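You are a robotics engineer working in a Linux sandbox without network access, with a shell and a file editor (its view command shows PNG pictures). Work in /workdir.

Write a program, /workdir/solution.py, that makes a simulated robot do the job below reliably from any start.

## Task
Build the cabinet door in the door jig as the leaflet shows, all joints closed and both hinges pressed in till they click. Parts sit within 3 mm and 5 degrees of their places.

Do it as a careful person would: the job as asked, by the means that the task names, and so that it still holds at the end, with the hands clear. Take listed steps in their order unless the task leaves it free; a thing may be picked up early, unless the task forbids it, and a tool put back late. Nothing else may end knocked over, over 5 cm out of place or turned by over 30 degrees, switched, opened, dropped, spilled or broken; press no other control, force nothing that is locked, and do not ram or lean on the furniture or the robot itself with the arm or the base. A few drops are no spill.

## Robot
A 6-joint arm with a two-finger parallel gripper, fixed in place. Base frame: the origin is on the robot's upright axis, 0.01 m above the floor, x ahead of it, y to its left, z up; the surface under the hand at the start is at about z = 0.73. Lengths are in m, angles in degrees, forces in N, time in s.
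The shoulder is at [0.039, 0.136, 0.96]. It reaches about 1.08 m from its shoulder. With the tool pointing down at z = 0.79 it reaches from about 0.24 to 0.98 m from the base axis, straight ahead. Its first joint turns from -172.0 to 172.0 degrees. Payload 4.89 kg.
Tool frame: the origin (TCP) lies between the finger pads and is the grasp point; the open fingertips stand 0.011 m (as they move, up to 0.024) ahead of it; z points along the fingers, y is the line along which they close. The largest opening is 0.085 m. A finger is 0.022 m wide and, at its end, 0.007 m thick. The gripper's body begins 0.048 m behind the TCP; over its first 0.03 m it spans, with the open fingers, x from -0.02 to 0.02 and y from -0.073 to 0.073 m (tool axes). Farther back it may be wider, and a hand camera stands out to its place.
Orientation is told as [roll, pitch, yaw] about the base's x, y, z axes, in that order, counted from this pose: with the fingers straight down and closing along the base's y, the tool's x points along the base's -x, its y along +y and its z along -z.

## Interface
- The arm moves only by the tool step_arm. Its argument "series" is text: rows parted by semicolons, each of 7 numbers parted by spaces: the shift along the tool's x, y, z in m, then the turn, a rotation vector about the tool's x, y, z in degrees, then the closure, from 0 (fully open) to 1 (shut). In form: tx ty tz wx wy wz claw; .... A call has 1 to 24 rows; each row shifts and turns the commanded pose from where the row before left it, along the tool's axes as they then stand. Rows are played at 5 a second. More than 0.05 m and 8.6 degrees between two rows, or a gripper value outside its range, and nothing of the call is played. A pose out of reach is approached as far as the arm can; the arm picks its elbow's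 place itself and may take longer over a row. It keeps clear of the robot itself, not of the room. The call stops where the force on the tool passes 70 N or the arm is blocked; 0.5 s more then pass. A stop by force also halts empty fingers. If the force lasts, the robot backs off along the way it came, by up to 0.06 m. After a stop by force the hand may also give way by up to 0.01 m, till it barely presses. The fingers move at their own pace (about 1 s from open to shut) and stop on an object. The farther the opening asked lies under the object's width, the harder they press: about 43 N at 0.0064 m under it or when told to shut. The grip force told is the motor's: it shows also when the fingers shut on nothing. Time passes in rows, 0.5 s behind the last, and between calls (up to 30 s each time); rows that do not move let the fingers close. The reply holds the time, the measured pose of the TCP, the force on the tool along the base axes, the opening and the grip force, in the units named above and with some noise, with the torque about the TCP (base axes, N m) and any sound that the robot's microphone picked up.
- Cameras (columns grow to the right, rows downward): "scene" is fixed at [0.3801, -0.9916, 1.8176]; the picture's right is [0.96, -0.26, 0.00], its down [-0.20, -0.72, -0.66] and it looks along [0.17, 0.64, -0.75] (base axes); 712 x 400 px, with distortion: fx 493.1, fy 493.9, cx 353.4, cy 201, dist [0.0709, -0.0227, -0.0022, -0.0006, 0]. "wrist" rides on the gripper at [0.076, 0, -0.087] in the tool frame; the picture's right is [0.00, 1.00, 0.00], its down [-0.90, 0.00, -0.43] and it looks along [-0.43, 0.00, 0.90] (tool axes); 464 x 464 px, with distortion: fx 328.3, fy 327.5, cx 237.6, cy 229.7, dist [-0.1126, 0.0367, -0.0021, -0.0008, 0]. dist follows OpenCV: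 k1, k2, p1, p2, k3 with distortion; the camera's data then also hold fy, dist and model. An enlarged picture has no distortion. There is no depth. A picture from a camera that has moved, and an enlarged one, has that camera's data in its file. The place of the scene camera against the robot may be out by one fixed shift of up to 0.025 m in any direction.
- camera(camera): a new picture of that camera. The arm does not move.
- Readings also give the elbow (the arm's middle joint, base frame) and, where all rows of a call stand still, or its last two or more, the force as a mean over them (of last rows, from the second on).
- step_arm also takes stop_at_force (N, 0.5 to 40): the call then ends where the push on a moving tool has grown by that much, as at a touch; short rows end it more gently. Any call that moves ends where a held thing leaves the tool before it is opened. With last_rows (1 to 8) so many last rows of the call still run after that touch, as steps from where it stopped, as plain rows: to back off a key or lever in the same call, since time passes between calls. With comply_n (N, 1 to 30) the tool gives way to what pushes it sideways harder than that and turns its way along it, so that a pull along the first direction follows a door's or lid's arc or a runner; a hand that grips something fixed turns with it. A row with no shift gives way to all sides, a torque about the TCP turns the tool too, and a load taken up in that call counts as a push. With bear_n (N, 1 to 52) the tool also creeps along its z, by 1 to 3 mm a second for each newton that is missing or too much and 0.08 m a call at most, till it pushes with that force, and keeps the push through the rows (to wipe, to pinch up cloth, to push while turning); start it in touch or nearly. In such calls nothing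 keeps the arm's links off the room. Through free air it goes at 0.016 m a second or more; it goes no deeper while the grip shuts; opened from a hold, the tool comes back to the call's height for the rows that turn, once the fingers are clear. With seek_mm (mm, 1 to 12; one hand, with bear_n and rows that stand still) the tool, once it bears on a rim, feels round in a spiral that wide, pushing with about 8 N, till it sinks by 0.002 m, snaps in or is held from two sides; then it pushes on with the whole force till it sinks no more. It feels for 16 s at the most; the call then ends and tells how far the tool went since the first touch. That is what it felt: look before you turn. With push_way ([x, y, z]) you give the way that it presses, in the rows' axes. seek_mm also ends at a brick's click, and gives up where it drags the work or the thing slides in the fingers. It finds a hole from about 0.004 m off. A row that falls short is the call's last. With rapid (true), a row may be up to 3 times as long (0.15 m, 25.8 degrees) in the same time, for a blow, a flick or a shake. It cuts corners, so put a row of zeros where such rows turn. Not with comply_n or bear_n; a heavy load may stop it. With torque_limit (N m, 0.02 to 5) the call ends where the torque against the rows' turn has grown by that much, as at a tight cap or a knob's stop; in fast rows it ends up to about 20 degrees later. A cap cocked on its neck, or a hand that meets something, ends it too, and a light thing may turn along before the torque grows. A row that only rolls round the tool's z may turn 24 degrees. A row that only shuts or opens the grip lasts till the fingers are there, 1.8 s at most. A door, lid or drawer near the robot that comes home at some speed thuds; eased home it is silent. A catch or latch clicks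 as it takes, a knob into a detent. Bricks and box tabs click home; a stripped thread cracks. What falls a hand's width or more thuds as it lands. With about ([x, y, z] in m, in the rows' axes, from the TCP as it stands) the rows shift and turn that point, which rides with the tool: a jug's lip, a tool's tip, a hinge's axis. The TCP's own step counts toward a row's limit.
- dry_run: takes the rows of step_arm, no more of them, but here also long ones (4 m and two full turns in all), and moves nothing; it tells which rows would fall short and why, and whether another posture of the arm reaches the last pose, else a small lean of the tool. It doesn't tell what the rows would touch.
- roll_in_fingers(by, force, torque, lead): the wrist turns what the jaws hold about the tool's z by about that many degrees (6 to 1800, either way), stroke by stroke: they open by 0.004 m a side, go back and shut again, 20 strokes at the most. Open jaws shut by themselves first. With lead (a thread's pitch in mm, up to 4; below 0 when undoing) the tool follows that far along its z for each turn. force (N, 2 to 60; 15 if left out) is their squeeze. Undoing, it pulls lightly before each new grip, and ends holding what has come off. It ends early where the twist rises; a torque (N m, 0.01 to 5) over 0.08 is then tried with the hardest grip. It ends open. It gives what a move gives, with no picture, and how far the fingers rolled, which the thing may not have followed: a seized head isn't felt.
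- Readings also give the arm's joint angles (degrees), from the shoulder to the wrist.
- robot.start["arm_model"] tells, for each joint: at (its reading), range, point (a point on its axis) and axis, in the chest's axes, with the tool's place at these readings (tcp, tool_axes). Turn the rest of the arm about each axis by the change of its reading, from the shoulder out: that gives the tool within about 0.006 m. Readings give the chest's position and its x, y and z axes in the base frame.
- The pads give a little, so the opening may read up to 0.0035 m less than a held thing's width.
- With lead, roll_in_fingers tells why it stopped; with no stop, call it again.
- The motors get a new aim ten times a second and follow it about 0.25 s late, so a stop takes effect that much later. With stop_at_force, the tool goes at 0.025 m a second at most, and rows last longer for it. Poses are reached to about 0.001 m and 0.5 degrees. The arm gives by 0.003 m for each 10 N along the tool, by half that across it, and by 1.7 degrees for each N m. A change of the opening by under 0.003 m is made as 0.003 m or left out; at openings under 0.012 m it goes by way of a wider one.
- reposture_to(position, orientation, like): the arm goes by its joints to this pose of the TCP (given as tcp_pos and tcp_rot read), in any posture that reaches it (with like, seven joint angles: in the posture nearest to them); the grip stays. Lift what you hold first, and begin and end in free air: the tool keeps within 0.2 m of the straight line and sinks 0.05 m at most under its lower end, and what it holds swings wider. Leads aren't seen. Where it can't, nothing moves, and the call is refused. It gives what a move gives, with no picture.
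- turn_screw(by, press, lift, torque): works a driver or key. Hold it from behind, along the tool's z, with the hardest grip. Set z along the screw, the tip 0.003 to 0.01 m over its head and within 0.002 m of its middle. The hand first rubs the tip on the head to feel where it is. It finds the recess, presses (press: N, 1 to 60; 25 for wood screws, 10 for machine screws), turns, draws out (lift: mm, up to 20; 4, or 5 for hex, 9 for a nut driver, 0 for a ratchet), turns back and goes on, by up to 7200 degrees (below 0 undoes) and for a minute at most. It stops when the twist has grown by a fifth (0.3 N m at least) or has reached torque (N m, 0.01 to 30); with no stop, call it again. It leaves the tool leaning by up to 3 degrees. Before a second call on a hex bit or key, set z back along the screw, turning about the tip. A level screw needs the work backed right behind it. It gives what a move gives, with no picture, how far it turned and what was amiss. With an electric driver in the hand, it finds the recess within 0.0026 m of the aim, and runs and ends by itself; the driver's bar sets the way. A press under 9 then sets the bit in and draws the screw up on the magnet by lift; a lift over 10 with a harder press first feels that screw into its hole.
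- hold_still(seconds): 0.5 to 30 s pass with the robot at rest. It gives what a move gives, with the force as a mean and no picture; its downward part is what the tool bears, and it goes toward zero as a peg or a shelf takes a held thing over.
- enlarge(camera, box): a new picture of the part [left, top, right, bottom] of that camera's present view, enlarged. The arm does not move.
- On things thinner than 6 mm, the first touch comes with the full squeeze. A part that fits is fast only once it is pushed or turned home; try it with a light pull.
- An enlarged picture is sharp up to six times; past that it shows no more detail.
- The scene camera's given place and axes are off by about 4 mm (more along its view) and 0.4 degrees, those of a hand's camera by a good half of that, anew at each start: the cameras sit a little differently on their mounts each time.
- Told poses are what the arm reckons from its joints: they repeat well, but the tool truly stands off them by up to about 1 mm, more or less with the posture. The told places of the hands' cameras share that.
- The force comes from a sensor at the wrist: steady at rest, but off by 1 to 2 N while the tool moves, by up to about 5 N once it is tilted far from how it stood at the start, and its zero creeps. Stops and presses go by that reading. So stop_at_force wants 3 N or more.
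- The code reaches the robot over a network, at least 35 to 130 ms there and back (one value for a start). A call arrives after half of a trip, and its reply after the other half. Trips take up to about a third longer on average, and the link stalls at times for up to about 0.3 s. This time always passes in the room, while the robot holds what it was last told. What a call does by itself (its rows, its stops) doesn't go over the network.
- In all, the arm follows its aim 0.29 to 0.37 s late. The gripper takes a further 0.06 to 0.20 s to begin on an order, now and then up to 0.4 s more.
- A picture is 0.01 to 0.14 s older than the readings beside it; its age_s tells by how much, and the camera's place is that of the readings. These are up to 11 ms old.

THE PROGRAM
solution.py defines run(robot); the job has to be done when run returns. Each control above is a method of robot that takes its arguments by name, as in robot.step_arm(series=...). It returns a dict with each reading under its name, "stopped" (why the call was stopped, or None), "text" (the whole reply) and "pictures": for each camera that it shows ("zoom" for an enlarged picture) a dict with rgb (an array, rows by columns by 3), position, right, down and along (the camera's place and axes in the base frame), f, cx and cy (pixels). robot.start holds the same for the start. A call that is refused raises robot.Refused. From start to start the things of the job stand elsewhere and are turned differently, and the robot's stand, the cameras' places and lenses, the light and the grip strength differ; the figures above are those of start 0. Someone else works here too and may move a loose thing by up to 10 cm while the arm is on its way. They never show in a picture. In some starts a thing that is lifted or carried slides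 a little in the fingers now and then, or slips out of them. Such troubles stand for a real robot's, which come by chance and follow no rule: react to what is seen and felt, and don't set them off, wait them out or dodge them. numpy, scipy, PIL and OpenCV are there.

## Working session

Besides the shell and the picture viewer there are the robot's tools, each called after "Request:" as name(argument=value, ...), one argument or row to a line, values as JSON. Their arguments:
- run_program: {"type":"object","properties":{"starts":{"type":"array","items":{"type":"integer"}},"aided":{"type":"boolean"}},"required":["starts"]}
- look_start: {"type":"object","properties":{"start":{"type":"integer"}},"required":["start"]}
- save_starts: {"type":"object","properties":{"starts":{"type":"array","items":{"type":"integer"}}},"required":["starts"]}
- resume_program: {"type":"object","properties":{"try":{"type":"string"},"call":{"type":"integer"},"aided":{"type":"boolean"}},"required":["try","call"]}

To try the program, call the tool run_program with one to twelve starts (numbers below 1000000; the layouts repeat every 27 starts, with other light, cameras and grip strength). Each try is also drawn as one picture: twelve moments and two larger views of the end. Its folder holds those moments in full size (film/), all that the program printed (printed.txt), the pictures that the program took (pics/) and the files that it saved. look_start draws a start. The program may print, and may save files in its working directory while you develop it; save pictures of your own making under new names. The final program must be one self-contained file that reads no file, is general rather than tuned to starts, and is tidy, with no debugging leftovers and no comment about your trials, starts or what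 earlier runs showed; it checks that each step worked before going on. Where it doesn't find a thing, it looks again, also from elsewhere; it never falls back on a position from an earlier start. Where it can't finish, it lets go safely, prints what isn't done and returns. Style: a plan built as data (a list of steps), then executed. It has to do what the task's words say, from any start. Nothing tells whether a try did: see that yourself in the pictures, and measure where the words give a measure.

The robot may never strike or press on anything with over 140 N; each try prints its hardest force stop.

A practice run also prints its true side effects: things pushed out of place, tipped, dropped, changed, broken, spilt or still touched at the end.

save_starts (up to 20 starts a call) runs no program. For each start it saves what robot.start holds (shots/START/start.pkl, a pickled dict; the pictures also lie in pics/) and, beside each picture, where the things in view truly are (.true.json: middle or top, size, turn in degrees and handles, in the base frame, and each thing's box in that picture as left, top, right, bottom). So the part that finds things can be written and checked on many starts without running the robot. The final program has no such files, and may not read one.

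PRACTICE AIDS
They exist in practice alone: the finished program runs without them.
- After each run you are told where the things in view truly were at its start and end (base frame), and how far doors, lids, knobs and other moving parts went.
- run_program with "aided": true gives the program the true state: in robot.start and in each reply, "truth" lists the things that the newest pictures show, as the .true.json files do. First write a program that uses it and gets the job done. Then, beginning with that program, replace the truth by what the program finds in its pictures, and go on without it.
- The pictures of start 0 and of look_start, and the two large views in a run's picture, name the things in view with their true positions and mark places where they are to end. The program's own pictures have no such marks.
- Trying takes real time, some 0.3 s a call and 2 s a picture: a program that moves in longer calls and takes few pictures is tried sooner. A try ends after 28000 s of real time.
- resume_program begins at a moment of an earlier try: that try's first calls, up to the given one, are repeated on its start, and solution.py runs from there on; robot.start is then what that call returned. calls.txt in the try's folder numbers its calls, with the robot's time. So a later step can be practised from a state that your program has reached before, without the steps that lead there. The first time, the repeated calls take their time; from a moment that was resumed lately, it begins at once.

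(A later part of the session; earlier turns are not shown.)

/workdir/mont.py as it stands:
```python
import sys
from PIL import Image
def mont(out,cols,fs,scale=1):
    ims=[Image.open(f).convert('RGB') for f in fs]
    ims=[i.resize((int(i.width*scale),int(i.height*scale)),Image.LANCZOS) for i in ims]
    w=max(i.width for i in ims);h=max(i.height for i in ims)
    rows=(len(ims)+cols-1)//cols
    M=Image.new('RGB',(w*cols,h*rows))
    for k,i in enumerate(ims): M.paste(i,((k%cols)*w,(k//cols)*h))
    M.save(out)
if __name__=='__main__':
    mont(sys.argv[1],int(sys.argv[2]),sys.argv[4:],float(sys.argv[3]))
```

```bash
cd /workdir && cat src/j_hands.py src/k_build.py src/l_plan.py
```

```text
# ---------------------------------------------------------------- taking and putting

Hold = namedtuple("Hold", "grip twin opening start goal cost")
SMALL_PARTS = END_RAIL, CENTER_RAIL, HINGE


class Worker(Bench):
    """Takes loose parts up, keeps an eye on them in the hand and puts them down."""

    def __init__(self, robot):
        super().__init__(robot)
        self.grip = self.taken_from = None
        self.rack_drawn, self.laid_aside = 0.0, []

    # ---- choosing a hold

    def way_in(self, room, place, grip):
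        """(cost, opening, pose to start from) for taking a part at this place, or None."""
        tool = place @ grip.tool
        if tool[2, 2] > -0.3 or room.clearance(tool, grip.width) < 1.2 * MM:
            return None
        for cost, spare in enumerate((18, 12, 8, 5)):
            opening = grip.width + spare * MM
            for back in (-tool[:3, 2], -place[:3, :3] @ grip.inward, Z):
                path = [moved(tool, back * distance) for distance in (0, 0.015, 0.035, 0.06)]
                if room.passes(path, opening + 2 * MM, None, 1.2 * MM):
                    return cost + self.strain(tool), opening, path[-1]
        return None

    def strain(self, tool):
        """Grows from 0 as the arm nears the limits of its joints."""
        kinematics = self.arm.kinematics
        q = kinematics.angles(tool)
        return 2 * ramp(np.minimum(q - kinematics.low, kinematics.high - q), 10, 0).sum()

    def best_hold(self, thing, goal_for, place=None, limit=np.inf):
        """The best way to take the thing, or None. goal_for(grip) gives (cost, the thing's goal) or None."""
        room, place = self.room(without=[thing]), thing.pose if place is None else place
        best = None
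        for grip in grips_for(thing.shape):
            if grip.cost >= limit:
                break
            ending = goal_for(grip)
            for twin in thing.shape.twins if ending and grip.cost + ending[0] < limit else ():
                entry = self.way_in(room, place @ twin, grip)
                if entry and grip.cost + entry[0] + ending[0] < limit:
                    limit = grip.cost + entry[0] + ending[0]
                    best = Hold(grip, twin, *entry[1:], ending[1], limit)
        return best

    def free_places(self, thing):
        """Poses in which the thing would lie well clear of all else on the bench, the handiest first."""
        rack, = self.all(SLAT_BLOCK)
        lanes = [Thing(SLAT_BLOCK, rack.pose @ shift(y=y)) for y in (-0.15, 0.15)]
        others, places = self.room(without=[thing], extra=lanes).things, []
        posture = resting_poses(thing.shape)[0]
        posture = shift(*-apply(posture, thing.shape.middle)[:2]) @ posture
        for x, y, yaw in itertools.product(np.arange(0.45, 0.95, 0.035), np.arange(-0.6, 0.6, 0.035), range(0, 360, 30)):
            place = shift(x, y, self.level) @ turn(Z, yaw) @ posture
            outside = (apply(place, thing.shape.corners)[:, :2] @ self.area[:, :2].T + self.area[:, 2]).max()
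            if outside < 0.25 * thing.shape.radius and (gap := box_gap(boxes_of(thing, place), others)) > 0.015:
                places.append((np.linalg.norm(place[:3, 3] - thing.middle) - 12 * gap + 4 * max(outside, 0), place))
        return [place for _, place in sorted(places, key=lambda pair: pair[0])]

    def onto(self, thing, places):
        """The goal_for of best_hold for putting the thing down at one of these (cost, place)."""
        room = self.room(without=[thing])

        def goal_for(grip):
            for cost, place in places:
                if entry := self.way_in(room, place, grip):
                    return cost + entry[0], place
            return None

        return goal_for

    def covering(self, shape, place, but=None):
        """The loose small parts that are in the way of lifting a shape from this place, the highest first."""
        def blocks(other):
            gaps = [box_gap(boxes((shape.solids, moved(place, up * MM * Z))), boxes_of(other)) for up in (0, 6, 14, 25, 45)]
            return min(gaps) < min(gaps[0], 0) - 2 * MM

        return sorted((other for other in self.loose(*SMALL_PARTS) if other is not but and blocks(other)), key=lambda other: -other.middle[2])

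    # ---- taking

    def refresh(self, thing):
        """Look at a loose part from close by."""
        shape = thing.shape
        sides = (thing.pose[:3, 0], -thing.pose[:3, 0]) if shape is END_RAIL else ()
        views = self.look_at(thing, 2, max(0.2, 1.6 * shape.radius), sides)
        places = [thing.pose, thing.pose @ turn(Z, 180)] if shape is END_RAIL else [thing.pose]
        tried = [self.fitted(shape, place, views, reaches, instead=thing) for place in places for reaches in (FINE, COARSE + FINE[4:])]
        found, likeness = max(tried, key=lambda pair: pair[1])
        if likeness < believable(shape):
            self.lose(thing, "is not where it was")
        thing.pose = found.pose

    def grasp(self, thing, hold):
        arm, grip, shape = self.arm, hold.grip, thing.shape
        thing.pose = thing.pose @ hold.twin
        arm.opening = hold.opening
        self.travel(hold.start)
        found, likeness = self.fitted(shape, thing.pose, self.snap(), FINE, instead=thing, leeway=spread(0.7, 0.5))
        if likeness < 0.7 * believable(shape) or mismatch(shape, found.pose, thing.pose) > 4 * MM:
            raise Setback(f"the {shape.name} does not lie under the fingers")
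        thing.pose = found.pose
        tool = thing.pose @ grip.tool
        arm.go(between(arm.aim, tool, 0.4))
        if not arm.go(tool, 4 * MM, rest=1, stop_at_force=10):
            arm.go(hold.start)
            raise Setback(f"the fingers met something beside the {shape.name}")
        arm.set_opening(0)
        if not -4 * MM < arm.gap - grip.width < 2 * MM:
            arm.set_opening(max(hold.opening, arm.gap + 4 * MM))
            arm.go(hold.start)
            raise Setback(f"the fingers missed the {shape.name}")
        self.grip, self.taken_from = grip, thing.pose
        thing.pose, thing.held = inv(arm.at) @ thing.pose, True
        thing.pose = moved(thing.pose, -Y * (thing.pose @ grip.tool)[1, 3])

    def take(self, thing, hold):
        self.grasp(thing, hold)
        arm, room, load = self.arm, self.room(), boxes_of(thing)
        path = [moved(arm.aim, height * MM * Z) for height in (0, 3, 8, 16, 30, 45, 55)]
        arm.play(path[:2] + [T for T in path[2:] if room.clearance(T, arm.gap, load) > -0.02])
        self.check_hold()

    # ---- holding

    def check_hold(self):
        if self.arm.gap < 2 * MM:
            self.lose(self.held, "slipped out of the fingers")

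    def bands(self):
        """The held part's edge points in sight, parted into bands of the picture that are worth enlarging."""
        thing, camera = self.held, CAMERA @ self.eye.mount
        points = thing.shape.points[~thing.shape.hides(apply(inv(thing.pose), camera[:3, 3]), thing.shape.points)]
        local = apply(inv(camera) @ thing.pose, points)
        flat = local[:, :2] / np.maximum(local[:, 2:], 0.01)
        seen = np.abs(flat).max(1) < 0.68
        points, rows = points[seen], flat[seen, 1]
        count = np.ceil(np.ptp(rows) / 0.5)
        band = np.minimum((rows - rows.min()) * count // np.ptp(rows), count - 1)
        return [apply(thing.place(self.arm.at), points[band == i]) for i in np.unique(band)]

    def sight_held(self, views):
        """Measure how the part sits in the fingers; it may have slid or turned between the pads."""
        thing, closing = self.held, np.abs(self.grip.tool[:3, 1])
        scene = [other for other in self.things if other is not thing]

        def tried(x, z, angle, reaches):
            trial = Thing(thing.shape, shift(x * MM, 0, z * MM) @ turn(Y, angle) @ thing.pose, held=True)
            self.eye.fit([trial], views, scene, reaches, {trial: spread(5 - 4 * closing, 0.7 + 4 * closing)})
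            distance, turned = apart(trial.pose, thing.pose)
            return self.eye.support(trial, views, scene) - 0.003 * (distance / MM + turned), trial.pose

        slides = [(0, 0, 0, FINE), (0, 0, 0, COARSE + FINE[4:])]
        slides += [(*(size * step), FINE) for step in np.eye(3) for size in (3, -3, 7, -7)]
        support, thing.pose = max((tried(*slide) for slide in slides), key=lambda pair: pair[0])
        return support

    # ---- putting down

    def let_go(self, spare=10 * MM):
        """Open the fingers and draw them back."""
        thing, arm = self.held, self.arm
        thing.pose, thing.held = arm.at @ thing.pose, False
        arm.set_opening(min(OPEN, max(self.grip.width, arm.gap) + spare))
        arm.play([arm.aim @ shift(z=-back * MM) for back in (4, 10, 18, 30, 50)], rest=2)

    def put_down(self, place):
        thing, arm = self.held, self.arm
        self.travel(moved(place, 0.04 * Z) @ inv(thing.pose))
        self.check_hold()
        self.sight_held(self.snap())
        arm.go(moved(place, 0.016 * Z) @ inv(thing.pose), 0.015, rest=2)
        arm.feed(-Z, [(10, 3), (10, 1.5)], 5)
        self.check_hold()
        self.let_go()

    def slide_rack(self):
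        """Draw the slat block near while some of its slats are out of reach, and slide it back afterwards."""
        rack, = self.all(SLAT_BLOCK)
        slats = [slat for slat in self.loose(SLAT) if box_gap(boxes_of(slat), boxes_of(rack)) < -6 * MM]
        inward = -rack.pose[:3, 1] * np.sign(rack.pose[:3, 1] @ rack.middle)

        def in_reach(drawn, spare):
            tools = [moved(tool_down(heading(rack.pose[:3, 0]) % 180), slat.middle + (drawn - self.rack_drawn) * inward + 0.03 * Z)
                     for slat in slats]
            return all(self.arm.kinematics.angles(tool, -spare) is not None for tool in tools)

        if not slats or in_reach(self.rack_drawn, 6) and (self.rack_drawn < 0.01 or not in_reach(0, 8)):
            return
        length = next((drawn for drawn in np.arange(0, 0.15, 0.01) if in_reach(drawn, 10 if drawn else 8)), 0.15) - self.rack_drawn
        handle = max(slats, key=lambda slat: slat.middle @ inward)
        self.refresh(handle)
        hold = self.best_hold(handle, lambda grip: (0, None))
        if hold is None:
            raise Setback("the slat block cannot be slid along")
        self.grasp(handle, hold)
        before = self.arm.at[:3, 3]
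        self.arm.feed(inward * np.sign(length), [(abs(length) / MM, 5)], 25)
        self.arm.go(moved(self.arm.aim, -2 * MM * inward * np.sign(length)))
        gone = (self.arm.at[:3, 3] - before) @ inward
        self.let_go()
        self.rack_drawn += gone
        for thing in {rack, *slats} - {handle}:
            thing.pose = moved(thing.pose, gone * inward)
        views = self.look_at(rack, 2, 0.33)
        self.eye.fit(slats, views, self.things, COARSE, {slat: spread((5, 3, 0.5), (0.3, 0.3, 2)) for slat in slats})
        if np.median([self.eye.likeness(slat, views, self.things) for slat in slats]) < believable(SLAT):
            self.lose(handle, "did not take its block along")


# ---------------------------------------------------------------- building

HOVER = 5
FAIR_COST = 6
DOOR = Shape("room for the door", PALE, [block(400, 40, (0, 250))], spacing=30)


class Builder(Worker):
    """Puts the parts into their seats."""

    def seated(self, name):
        return next((thing for thing in self.things if thing.seat is SEATS[name]), None)

    # ---- fetching

    def coast(self, seat, grip_tool, gap, room):
        """How far (mm) before the seat the hand has to stop with this grip, or None if that is too far."""
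        place, way = self.jig.pose @ seat.pose, self.jig.pose[:3, :3] @ seat.way
        for left in (*np.arange(0, seat.coast, 4), seat.coast):
            last = moved(place, -way * left * MM) @ grip_tool
            beyond = moved(last, way * (4 if left < seat.coast else 0) * MM)
            if room.passes([beyond, last @ shift(z=-0.025), last @ shift(z=-0.05)], gap + 5 * MM, None, 1 * MM):
                return left
        return None

    def into(self, seat, thing):
        """The goal_for of best_hold for a seat. Grips that keep the joint out of the camera's sight cost more."""
        place, way = self.jig.pose @ seat.pose, self.jig.pose[:3, :3] @ seat.way
        joint = apply(self.jig.pose, np.mean(list(seat.joints.values()), 0) * MM)
        room, known = self.room(without=[thing]), {}

        def judged(grip):
            hovers = [moved(place, -way * (seat.stroke + out) * MM) @ grip.tool for out in (HOVER, 25)]
            left = self.coast(seat, grip.tool, grip.width, room) if room.passes(hovers, grip.width, None, 2 * MM) else None
            if left is None:
                return None
            sight = unit(apply(inv(hovers[0] @ CAMERA), joint))[1]
            if seat.shape in (PLAIN_STILE, HINGE_STILE, HINGE):
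                blind = grip.tool[:3, 0] @ grip.tool[:3, 3] > 0.01
            else:
                blind = ramp(sight, 0.3, 0.5) + ramp(-sight, 0.45, 0.6)
            return self.strain(hovers[0]) + (FAIR_COST if seat.shape is HINGE else 4) * blind + left / 100, place

        def goal_for(grip):
            if id(grip) not in known:
                known[id(grip)] = judged(grip)
            return known[id(grip)]

        return goal_for

    def hold_aside(self, thing, goal_for):
        """A hold for laying the thing where it can be taken well for its seat, or None."""
        free, places = self.free_places(thing), []
        for place in free[:400]:
            alike = sum(apart(place, other)[1] < 5 for _, other in places)
            if alike < 2 and (hold := self.best_hold(thing, goal_for, place, limit=FAIR_COST - 2)):
                places.append((hold.cost, place))
            if len(places) == 10:
                break
        return self.best_hold(thing, self.onto(thing, sorted(places, key=lambda pair: pair[0]) + [(8, place) for place in free[:60:4]]))

    def seat_for(self, thing):
        """The next empty seat that takes such a part."""
        return next(seat for seat in SEATS.values() if seat.shape is thing.shape and not self.seated(seat.name))

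    def move_aside(self, thing, waiting=()):
        """(part, hold) for laying the thing aside, or for first laying aside what hinders that; or None."""
        hindering = self.covering(thing.shape, thing.pose, but=thing)
        if not set(hindering) - set(waiting) and thing.shape in SMALL_PARTS:
            if hold := self.hold_aside(thing, self.into(self.seat_for(thing), thing)):
                return thing, hold
        gaps = {other: box_gap(boxes_of(thing), boxes_of(other)) for other in self.loose(*SMALL_PARTS) if other is not thing}
        for other in hindering + [other for other in sorted(gaps, key=gaps.get) if gaps[other] < 0.02]:
            if other not in waiting and (move := self.move_aside(other, (thing, *waiting))):
                return move
        return None

    def next_move(self, seat):
        """(part, hold, whether it goes to the seat or aside) for the next thing to do toward filling the seat."""
        door = boxes((DOOR.solids, self.jig.pose))
        for other in sorted(self.loose(*SMALL_PARTS), key=lambda other: -other.middle[2]):
            if seat.shape is PLAIN_STILE and box_gap(boxes_of(other), door) < 0 and (move := self.move_aside(other)):
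                return *move, False
        parts = sorted(self.loose(seat.shape), key=lambda part: -np.linalg.norm(part.middle[:2]))
        best, limit = None, np.inf
        for part in parts:
            if not self.covering(part.shape, part.pose, but=part) and (hold := self.best_hold(part, self.into(seat, part), limit=limit)):
                best, limit = (part, hold, True), hold.cost - (3 if part.shape is SLAT else 0.5)
        if best is None or best[1].cost > FAIR_COST:
            for part in parts:
                if self.laid_aside.count(part) < 3 and (move := self.move_aside(part)):
                    return *move, False
        if best is None:
            self.lose(parts[0], "cannot be gripped as it lies")
        return best

    def fetch(self, seat):
        """Take a part for the seat, after laying aside what is in the way or lies awkwardly."""
        if seat.shape is SLAT:
            self.slide_rack()
        seen = None
        for _ in range(20):
            thing, hold, to_seat = self.next_move(seat)
            if thing is not seen:
                self.refresh(thing)
                seen = thing
                continue
            self.take(thing, hold)
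            if to_seat:
                return
            self.laid_aside.append(thing)
            self.put_down(hold.goal)
            seen = None
        raise Setback(f"no {seat.shape.name} came to lie handy")

    # ---- lining up

    def aim_for(self, seat):
        """Where the seat is now, by the parts that receive it."""
        frames = [self.seated(name).pose @ inv(SEATS[name].pose) for name in seat.joints]
        if len(frames) == 1:
            return frames[0] @ seat.pose
        drawn = np.array(list(seat.joints.values())) * MM
        errors = np.array([apply(inv(self.jig.pose) @ T, point) for T, point in zip(frames, drawn)]) - drawn
        slant = np.polyfit(drawn[:, 0], errors[:, 1], 1)[0]
        errors[:, 1] -= slant * (drawn[:, 0] - seat.pose[0, 3])
        return self.jig.pose @ shift(*(errors.min(0) + errors.max(0)) / 2) @ seat.pose @ turn(Z, np.degrees(slant))

    def sight_door(self, views):
        """Fit the frame built so far. Returns what turns true poses into those the arm reckons in this posture."""
        built = [thing for thing in self.things if thing.seat and thing.shape not in (SLAT, HINGE)]
        leeway = {thing: spread((0.7, 0.45, 0.2), 0.12) for thing in built}
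        leeway[self.jig] = spread(1e-4, 1e-5)
        for thing in built:
            thing.pose = self.jig.pose @ thing.seat.pose
        off = self.eye.fit(built, views, self.things, FINE, leeway, sway=spread(0.6, 0.1))
        camera = self.eye.camera(views[-1])
        return camera @ inv(off) @ inv(camera)

    def line_up(self, seat, nudge):
        """Bring the held part just before its seat, seeing it with the parts that receive it. Returns its goal."""
        thing, arm = self.held, self.arm
        way = self.jig.pose[:3, :3] @ seat.way
        drawn = np.array(list(seat.joints.values())) * MM
        tips = apply(inv(seat.pose), drawn + seat.way * seat.stroke * MM)
        tolerance = (0.8 if seat.shape is SLAT else 0.45) * MM
        for attempt in range(5):
            self.check_hold()
            views = self.snap(*self.bands(), *[apply(self.jig.pose, point + block(50, 24, 40).corners) for point in drawn])
            self.sight_held(views)
            place = self.sight_door(views) @ self.aim_for(seat) @ nudge
            hover = moved(place, -way * (seat.stroke + HOVER) * MM)
            miss = apply(hover, tips) - apply(thing.place(arm.at), tips)
            aside = np.linalg.norm(np.cross(miss, way), axis=1).max()
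            if aside < tolerance * (1 + attempt / 3) and np.abs(miss @ way).max() < 1.5 * MM:
                break
            arm.settle(hover @ inv(thing.pose), apply(thing.pose, tips), way, 0.7 * tolerance)
        return place

    # ---- joining

    def lower(self, seat, nudge):
        """Try to slide the held part down into its seat. True if it may be let go."""
        thing, arm = self.held, self.arm
        place = self.line_up(seat, nudge)
        start, force, torque = arm.aim, arm.force, arm.torque
        coast = self.coast(seat, inv(thing.pose), self.grip.width, self.room())
        coast = seat.coast if coast is None else coast

        def left():
            return (thing.place(arm.at)[2, 3] - place[2, 3]) / MM

        length = left() - coast + (0 if coast else 4)
        entry = min(length, HOVER + 6)
        landing = 0 if coast else 8
        arm.feed(-Z, [(entry, 1.5), (length - entry - landing, 4), (landing, 1.5)], 4 if seat.coast else 8)
        arm.wait()
        self.check_hold()
        hangs_free = np.linalg.norm(arm.force - force) < 3 and np.linalg.norm(arm.torque - torque) < 0.2
        if left() < coast + 2 and (hangs_free or not coast):
            return True
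        arm.go(start, 6 * MM, rest=2)
        return False

    def press(self, seat, nudge):
        """Try to push the held hinge into its bore till it clicks, following the door as it leans back."""
        thing, arm, way = self.held, self.arm, self.jig.pose[:3, 1]
        tip = shift(y=seat.stroke * MM)
        place = self.line_up(seat, nudge @ shift(z=0.4 * MM) @ tip @ turn(X, -3.5) @ inv(tip))
        start, force, arm.heard = arm.aim, arm.force, ""

        def push():
            return (force - arm.force) @ way

        def advance(length):
            gone = ((arm.aim @ thing.pose)[:3, 3] - (start @ thing.pose)[:3, 3]) @ way + length * MM
            arm.go(moved(start @ thing.pose @ turn(X, -0.11 * push()), way * gone) @ inv(thing.pose), 2 * MM)

        arm.feed(way, [(42, 1.5)], 5)
        if (thing.place(arm.at)[:3, 3] - place[:3, 3]) @ way > 10 * MM:
            for _ in range(24):
                if "snap" in arm.heard or push() > 48 or arm.gap < 2 * MM:
                    break
                advance(3)
        for _ in range(20):
            if push() < 1.5:
                break
            advance(-np.clip(push() / 2, 2.5, 6))
        self.check_hold()
        if "snap" in arm.heard:
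            return True
        arm.go(start, 3 * MM, rest=2)
        return False

    def install(self, name):
        """Fetch a part for this seat, join it and see that it sits there."""
        seat = SEATS[name]
        if not self.seated(name):
            if self.held and self.held.shape is not seat.shape:
                self.put_down(self.taken_from)
            if not self.held:
                self.fetch(seat)
            thing, way = self.held, self.jig.pose[:3, :3] @ seat.way
            self.travel(moved(self.jig.pose @ seat.pose, -way * (seat.stroke + 25) * MM) @ inv(thing.pose))
            join = self.press if seat.shape is HINGE else self.lower
            if not any(join(seat, nudge) for nudge in nudges(seat)):
                self.put_down(self.taken_from)
                raise Setback(f"the {name} would not go in")
            self.let_go(5 * MM if abs(self.arm.at[2, 1]) > 0.7 else 12 * MM)
            thing.seat, thing.pose = seat, self.jig.pose @ seat.pose
        self.inspect(self.seated(name))

    def inspect(self, thing):
        views = self.look_at(thing, 1, max(0.22, 1.6 * thing.shape.radius), [-self.jig.pose[:3, 1]])
        self.sight_door(views)
        self.eye.fit([thing], views, self.things, FINE, {thing: spread(1, 0.5)})
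        return self.eye.support(thing, views, self.things), self.eye.likeness(thing, views, self.things)

    def recover(self):
        """Get into a state from which a step can be tried again."""
        arm = self.arm
        arm.wait(3)
        if self.held:
            self.check_hold()
        if self.last_seen is not None:
            self.find_again()

    def stand_clear(self):
        if self.held:
            self.put_down(self.taken_from)
        self.arm.opening = OPEN
        self.travel(moved(tool_down(), (0.45, 0.15, 1.15)))


def nudges(seat):
    """Small changes of the aim, in the part's frame, to try one after the other."""
    across = np.cross(seat.way, X)
    steps = [1.5 * across, -1.5 * across, 2 * X, -2 * X, 3 * across, -3 * across]
    if seat.shape is PLAIN_STILE:
        steps = [2 * X, -2 * X, 4 * X, -4 * X, *steps[:2]]
    turns = [turn(Z, 0.6), turn(Z, -0.6)] if seat.shape is HINGE_STILE else []
    return [np.eye(4), np.eye(4), *turns, *[shift(*step * MM) for step in steps]]


# ---------------------------------------------------------------- the plan

Step = namedtuple("Step", "title action arguments")
TRIES = 7
PLAN = [
    Step("find the jig and the parts", Builder.survey, ()),
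    *[Step(f"fit the {name}", Builder.install, (name,)) for name in list(SEATS)[1:]],
    Step("take the hand away", Builder.stand_clear, ()),
]


def carry_out(builder, step):
    for attempt in range(TRIES):
        try:
            if attempt:
                builder.recover()
            return step.action(builder, *step.arguments)
        except (Setback, builder.robot.Refused) as why:
            print(f"{step.title}: {why}")
    raise GiveUp(f"too many setbacks")


def run(robot):
    builder = Builder(robot)
    for index, step in enumerate(PLAN):
        try:
            carry_out(builder, step)
        except GiveUp as why:
            print(f"Stopped: {why}. Not done: " + "; ".join(left.title for left in PLAN[index:]))
            return
    print("The door is built.")
```

```bash
cd /workdir && cat dev_tools.py dev_common.py dev_x.py dev_survey.py t/lib.py t/f3.py t/p1.py; cat t/o1 t/o2; ls runs
```

```text
# ---- development only
import pickle, time, traceback
from PIL import Image, ImageDraw
_T0=time.time(); _LOG=open('log.txt','w',buffering=1); _TRUTH={}; _VIEWS=[]; _N=[0]; _NOW=[]
def log(*a): print(f'[{_N[0]} {time.time()-_T0:.0f}s]',*a,file=_LOG)
def fmt(T):
    e=Rotation.from_matrix(T[:3,:3]).as_rotvec(degrees=True); return f'{np.round(T[:3,3]*1e3,1).tolist()} {np.round(e,2).tolist()}'
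class Spy:
    def __init__(s,r): s._r=r; s.start=r.start; s.Refused=r.Refused
    def __getattr__(s,n):
        f=getattr(s._r,n)
        def g(**k):
            _N[0]+=1; r=f(**k)
            for t in r.get('truth') or []: _TRUTH[(t['name'],tuple(np.round(t['centre'],2)))]=t
            extra=[l for l in r['text'].split('\n') if not l.startswith(('time','tcp_','ft_','wrist_t','finger_gap','grip_f','joint','elbow','chest','mean','force')) and 'times; it has' not in l]
            if extra: log('   !',' | '.join(e[:150] for e in extra),r.get('ft_force'),r.get('finger_gap'))
            if r.get('truth'): _NOW[:]=r['truth']
            return r
        return g
def draw(eye,v,things,k=2):
    im=Image.fromarray(v.rgb).resize((464*k,464*k),Image.BICUBIC); dr=ImageDraw.Draw(im)
    for t in things:
        c,_=eye.visible_edges(v,t,things)
        for u in (v.project(apply(eye.relative(v,t),t.shape.points[c]))+.5)*k: dr.rectangle([u[0]-1,u[1]-1,u[0],u[1]],fill=(255,0,0) if t.held else (0,255,255))
    return im
def versus(b):
    for t in b.things:
        n={'slat':'door slat','leaflet':'door leaflet'}.get(t.shape.name,t.shape.name)
        c=[x for x in _TRUTH.values() if x['name']==n]
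        if c:
            x=min(c,key=lambda x:np.linalg.norm(t.middle-x['centre'])); log('  vs',n,((t.middle-x['centre'])*1e3).round(1),x['tilt'])
_snap=Bench.snap
def snap(s,*a,**k):
    vs=_snap(s,*a,**k)
    for i,v in enumerate(vs): v.call=_N[0]-len(vs)+1+i; _VIEWS.append(dict(call=v.call,rgb=v.rgb,f=v.f,centre=v.centre,told=v.told,stand=v.stand,gap=s.arm.gap))
    return vs
Bench.snap=snap
def state(b): return dict(things=[(t.shape.name,t.pose,t.held,t.seat and t.seat.name) for t in b.things],grip=getattr(b,'grip',None) and tuple(b.grip),level=b.level,tint=b.tint,area=b.area,mount=b.eye.mount,aim=b.arm.aim,opening=b.arm.opening,lens={k:v for k,v in b.robot.start['pictures']['wrist'].items() if k!='rgb'},model=b.robot.start['arm_model'])

SHAPES={s.name:s for s in (JIG,PLAIN_STILE,HINGE_STILE,END_RAIL,CENTER_RAIL,SLAT,HINGE,RAIL_BLOCK,SLAT_BLOCK,LEAFLET)}
def restore(b,st):
    b.things=[]
    for n,p,h,s in st['things']:
        t=Thing(SHAPES[n],p); t.held=h; t.seat=SEATS.get(s); b.things.append(t)
    b.level,b.tint,b.area,b.eye.mount=st['level'],st['tint'],st['area'],st['mount']; b.jig,=b.all(JIG)
    b.jig.seat=SEATS['jig']; b.arm.aim=st['aim']; b.arm.opening=st['opening']
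    b.grip=st.get('grip') and Grip(*st['grip'])
def keep_views(): pickle.dump(_VIEWS,open('views.pkl','wb'))
def check(b,tag=''): pickle.dump(state(b),open(f'ck{_N[0]}.pkl','wb')); log('checkpoint',_N[0],tag)
def resumed(robot,path):
    st=pickle.load(open('/workdir/runs/'+path,'rb')); st=st.get('state',st)
    spy=Spy(robot); spy.start=dict(robot.start,arm_model=st['model'],pictures={'wrist':st['lens']})
    b=Builder(spy); restore(b,st); return b
_fit=Eye.fit
def fit(s,things,views,scene,reaches,leeway=None,learn_mount=False,**kw):
    before=[t.pose for t in things]; r=_fit(s,things,views,scene,reaches,leeway,learn_mount,**kw)
    if kw: log('   sway',fmt(r))
    if any(t.seat for t in things) and not learn_mount and len(views)<8:
        for t,p in zip(things,before):
            if apart(p,t.pose)[0]>2e-5: log('   fit',t.seat.name,fmt(inv(p)@t.pose),'%.2f'%s.support(t,views,scene))
        for v in views: draw(s,v,list({*scene,*things})).save(f'v{v.call:03d}.jpg',quality=88)
    return r
Eye.fit=fit
def door(b,t): return fmt(inv(b.jig.pose)@t.place(b.arm.at))
def dforce(b): return (b.arm.force@b.jig.pose[:3,:3]).round(1).tolist()
def truth(b,*names):
    for t in _NOW:
        p=apply(inv(b.jig.pose),t['centre'])*1e3
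        if (not names or t['name'] in names) and abs(p[1])<60 and abs(p[0])<220: log('   true',t['name'],p.round(1).tolist(),t['yaw'],t['tilt'])
_sh=Builder.sight_held
def sh(s,views):
    t=s.held; p=t.pose; r=_sh(s,views); log('   held',t.shape.name,fmt(inv(p)@t.pose),'%.2f'%s.eye.support(t,views,s.things)); return r
Builder.sight_held=sh
def fetch(b,name,k=None):
    seat=SEATS[name]; opts=[]
    for t in b.loose(seat.shape):
        room=b.room(without=[t]); h=b.best_hold(t,t.pose,room,b.into(seat,room))
        if h: opts.append((h.cost,t))
    log(name,[round(o[0],2) for o in opts]); t=min(opts,key=lambda o:o[0])[1]
    b.refresh(t); room=b.room(without=[t]); h=b.best_hold(t,t.pose,room,b.into(seat,room))
    log('hold',fmt(h.grip.tool),h.opening,h.cost); b.take(t,h); log('taken',b.arm.gap,b.arm.reading['grip_force'])
    return seat,t
def creep(b,t,way,total,step,limit):
    f0=b.arm.force
    for i in range(int(total/step)):
        b.arm.play([moved(b.arm.aim,way*step*MM)],rest=2); log('  ',door(b,t),dforce(b))
        if np.linalg.norm(b.arm.force-f0)>limit: break
def run(robot):
    b=resumed(robot,'019_start0/ck594.pkl'); _N[0]=629; arm=b.arm; t=b.held; way=b.jig.pose[:3,1]
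    try:
        for i in range(16):
            arm.play([moved(arm.aim,2*MM*way)],rest=2); log(door(b,t),dforce(b),arm.reading['wrist_torque'])
            if i==0: log(arm.reading['text'],list(arm.reading))
            if i%2: b.snap(); truth(b,'hinge stile','cup hinge')
            if np.linalg.norm(arm.force)>42 or 'click' in arm.heard: break
        while arm.force@way<-1:
            arm.play([moved(arm.aim,-4*MM*way)],rest=2); log(door(b,t),dforce(b))
        b.snap(); truth(b,'hinge stile','cup hinge')
        for i in range(8):
            arm.play([moved(arm.aim,-4*MM*way)],rest=2); log(door(b,t),dforce(b)); b.snap(); truth(b,'hinge stile','cup hinge')
    except Exception: log(traceback.format_exc()); print('ERR')
def run(robot):
    b=Bench(Spy(robot))
    try: b.survey(); versus(b); log(fmt(b.eye.mount),b.level,fmt(b.jig.pose))
    except Exception: log(traceback.format_exc()); print('ERR')
    pickle.dump(dict(views=_VIEWS,start=robot.start,truth=_TRUTH,state=state(b)),open('survey.pkl','wb'))
    try: print(open('/workdir/NOTES.md').read(10))
    except Exception as e: print(e)
import pickle,glob,sys,time,os
os.chdir('/workdir')
exec(compile(''.join(open(f).read() for f in sorted(glob.glob('src/*.py'))),'solution.py','exec'))
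exec(open('dev_tools.py').read().replace("open('log.txt','w',buffering=1)","sys.stdout"))
np.set_printoptions(precision=3,suppress=True,linewidth=170)
class R: pass
def mkview(v,tint=None):
    if 'pic' in v: w=View(v['pic'],v['gap'],id(v))
    else:
        T=v['told']; w=View(dict(rgb=v['rgb'],f=v['f'],cx=v['centre'][0]+.5,cy=v['centre'][1]+.5,right=T[:3,0],down=T[:3,1],along=T[:3,2],position=T[:3,3]),v['gap'],v['stand']); w.call=v['call']
    if tint is not None: w.develop(tint)
    return w
def load(path):
    d=pickle.load(open(path,'rb')); r=R(); r.start=d['start']
    V=[mkview(v) for v in d['views']]
    b=Bench(r); b.tint=np.median(np.vstack([v.rgb[v.clear][::7] for v in V[4:8]]),0)
    for v in V: v.develop(b.tint)
    _TRUTH.clear()
    _TRUTH.update(d['truth'] if 'truth' in d else {(t['name'],tuple(t['centre'])):t for v in d['views'] for t in v['truth']})
    _TRUTH.update({(t['name'],tuple(t['centre'])):t for t in d['start'].get('truth',[])})
    return b,V,d
def err(t):
    n={'slat':'door slat','leaflet':'door leaflet','row of slats':'slat block'}.get(t.shape.name,t.shape.name); c=[x for x in _TRUTH.values() if x['name']==n]
    return min([np.linalg.norm(t.middle-x['centre']) for x in c],default=0)*1e3
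def sheet(ims,cols,out='t/a.png'):
    w,h=ims[0].size; S=Image.new('RGB',(w*cols,h*((len(ims)+cols-1)//cols)))
    for i,m in enumerate(ims): S.paste(m,(i%cols*w,i//cols*h))
    S.save(out)
import json
def picview(run,n,gap,tint,stand=0):
    calls=[int(l.split()[0]) for l in open(f'runs/{run}/calls.txt') if 'enlarge' in l]
    fs=sorted(glob.glob(f'runs/{run}/pics/*_zoom.png'),key=lambda f:int(os.path.basename(f).split('_')[0]))
    f=dict(zip(calls[::-1],fs[::-1]))[n]
    j=json.load(open(f[:-3]+'json')); j['rgb']=np.array(Image.open(f).convert('RGB'))
    v=View(j,gap,stand); v.develop(tint); v.call=n; return v
def offline(path):
    st=pickle.load(open('runs/'+path,'rb')); st=st.get('state',st); r=R()
    r.start=dict(pickle.load(open('shots/0/start.pkl','rb')),arm_model=st['model']); b=Builder(r); restore(b,st); return b
Eye.fit=_fit
exec(open('/workdir/t/lib.py').read())
names=[a for a in sys.argv[1:] if not a.isdigit() and '/' not in a]
_f=Bench.fitted
def fitted(s,shape,place,views,**k):
    t,l=_f(s,shape,place,views,**k)
    if shape.name in names:
        sunk=-box_gap(boxes_of(t), s.room(without=s.all(LEAFLET)).all)
        print('  ',shape.name,'guess err %.1f fit err %.1f like %.2f raw %.2f sunk %.1f'%(err(Thing(shape,place)),err(t),l,s.eye.likeness(t,views,s.things),sunk*1e3),fmt(t.pose))
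    return t,l
Bench.fitted=fitted
for a in sys.argv[1:]:
    if a in names: continue
    b,V,d=load(f'runs/010_start{a}/survey.pkl' if a.isdigit() else a); t0=time.time()
    m=b.identify(V[:18])
    if b.all(JIG): b.jig,=b.all(JIG); b.orient_jig(V); b.calibrate(V)
    print(a,'%.0fs'%(time.time()-t0),'level %.4f'%b.level,[x.name for x in m],fmt(b.eye.mount),b.jig and fmt(b.jig.pose))
    print('   ',', '.join(f'{t.shape.name[:6]} {b.eye.likeness(t,b.showing(t,V,[o for o in b.things if o is not t]),b.things):.2f}/{err(t):.1f}' for t in b.things if t.shape is not SLAT),'slats',np.array([err(t) for t in b.all(SLAT)]).round(1),flush=True)
    pickle.dump(state(b),open(f't/state{a if a.isdigit() else "x"}.pkl','wb'))
# offline dry plan: python3 t/p1.py N...
exec(open('/workdir/t/lib.py').read())
for a in sys.argv[1:]:
    st=pickle.load(open(f't/state{a}.pkl' if a.isdigit() else a,'rb')); r=R(); r.start=dict(pickle.load(open('shots/0/start.pkl','rb')),arm_model=st['model']); b=Builder(r); restore(b,st)
    corners = np.vstack([apply(t.pose, t.shape.corners) for t in b.things]); b.area=ConvexHull(corners[corners[:, 2] < b.level + 0.02, :2]).equations
    out=[]
    for name,seat in list(SEATS.items())[1:]:
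        if seat.shape is SLAT: t=b.loose(SLAT)[0]; t.seat=seat; t.pose=b.jig.pose@seat.pose; continue
        for i in range(8):
            t0=time.time()
            try: t,h,ok=b.next_move(seat)
            except Setback as e: out.append(f'!!{name}: {e}'); t=Thing(seat.shape,b.jig.pose@seat.pose); t.seat=seat; b.things.append(t); break
            out.append((name if ok else 'ASIDE '+t.shape.name+str((h.goal[:2,3]).round(2)))+' %.1f'%h.cost+(' (%.0fs)'%(time.time()-t0) if time.time()-t0>2 else ''))
            t.pose=h.goal
            if ok: t.seat=seat; break
            b.laid_aside.append(t)
    print(a,'; '.join(out),flush=True)
0 plain stile 0.0; center rail 4.0; left rail 0.0; ASIDE end rail[0.83 0.35] 3.0 (3s); right rail 0.0; hinge stile 0.4; left hinge 0.7; right hinge 1.5
1 ASIDE end rail[ 0.87 -0.04] 0.0; plain stile 0.0; !!center rail: the center rail cannot be gripped as it lies; left rail 2.8; ASIDE cup hinge[0.62 0.36] 4.6; right rail 2.0; hinge stile 0.4; left hinge 1.1; right hinge 2.5
2 plain stile 0.0; center rail 2.0; left rail 0.4; ASIDE end rail[ 0.94 -0.04] 4.0 (4s); right rail 0.0; hinge stile 0.4; left hinge 1.4; right hinge 2.0
3 ASIDE end rail[ 0.87 -0.07] 0.0; plain stile 0.0; center rail 0.2; left rail 0.0; right rail 0.0; hinge stile 0.4; left hinge 1.0; right hinge 2.5
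4 ASIDE end rail[ 0.94 -0.25] 0.0; plain stile 0.0; center rail 0.0; left rail 0.4; !!right rail: the end rail cannot be gripped as it lies; hinge stile 0.4; left hinge 1.2; right hinge 0.0
5 ASIDE end rail[ 0.94 -0.11] 0.2; plain stile 0.0; center rail 0.7; left rail 0.0; right rail 0.5; hinge stile 0.4; left hinge 1.6; right hinge 2.0
6 ASIDE end rail[ 0.87 -0.39] 0.1; plain stile 0.0; center rail 0.0; left rail 2.0; ASIDE end rail[ 0.87 -0.39] 0.4 (3s); right rail 0.0; hinge stile 0.4; left hinge 0.0; right hinge 1.2
7 plain stile 0.0; center rail 0.0; left rail 5.1; ASIDE end rail[0.8  0.35] 4.7 (3s); right rail 0.0; hinge stile 0.4; left hinge 2.5; !!right hinge: the cup hinge cannot be gripped as it lies
8 plain stile 0.0; center rail 2.9; left rail 2.0; right rail 2.3; hinge stile 0.4; ASIDE cup hinge[0.81 0.36] 9.5; ASIDE cup hinge[0.79 0.37] 8.5; ASIDE cup hinge[0.75 0.37] 8.5; ASIDE cup hinge[0.64 0.12] 9.0; ASIDE cup hinge[0.62 0.09] 8.5; ASIDE cup hinge[0.62 0.05] 8.0; left hinge 6.5; right hinge 0.0
9 plain stile 0.0; center rail 0.0; left rail 0.0; right rail 0.0; hinge stile 0.4; left hinge 1.6; right hinge 2.0
10 ASIDE center rail[ 0.9  -0.28] 0.0; plain stile 0.0; center rail 0.0; left rail 0.4; right rail 0.4; hinge stile 0.4; ASIDE cup hinge[0.78 0.31] 9.5; ASIDE cup hinge[0.78 0.31] 9.5; ASIDE cup hinge[0.78 0.31] 9.5; ASIDE cup hinge[0.68 0.33] 8.5; ASIDE cup hinge[0.65 0.35] 8.5; ASIDE cup hinge[0.64 0.35] 8.5; left hinge 8.1; right hinge 1.5
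11 ASIDE center rail[ 0.83 -0.21] 0.0; plain stile 0.0; center rail 0.0; left rail 0.2; right rail 1.4; hinge stile 0.4; ASIDE cup hinge[0.64 0.46] 9.5; ASIDE cup hinge[0.66 0.44] 9.5; ASIDE cup hinge[0.65 0.4 ] 8.5; ASIDE cup hinge[0.55 0.3 ] 8.5; ASIDE cup hinge[0.57 0.29] 8.5; ASIDE cup hinge[0.54 0.29] 8.5; left hinge 6.5; right hinge 0.0
001_start0
003_start0
004_start0
005_start0
006_start0
007_start0
008_start0
008_start1
008_start11
008_start4
008_start5
008_start7
009_start0
010_start0
010_start1
010_start10
010_start11
010_start2
010_start3
010_start4
010_start5
010_start6
010_start7
010_start8
010_start9
011_start0
012_start0
013_start0
014_start0
015_start0
016_start0
017_start0
018_start0
019_start0
020_start0
```

```bash
cd /workdir && ls shots/1 shots/1/pics pics start0/pics; python3 mont.py t/a.png 2 1.3 shots/1/pics/*scene.png shots/4/pics/*scene.png shots/7/pics/*scene.png shots/8/pics/*scene.png
```

```text
pics:

shots/1:
pics
start.pkl

shots/1/pics:
000_scene.json
000_scene.png
000_scene.true.json
000_wrist.json
000_wrist.png
000_wrist.true.json

start0/pics:
000_scene.json
000_scene.png
000_wrist.json
000_wrist.png
```

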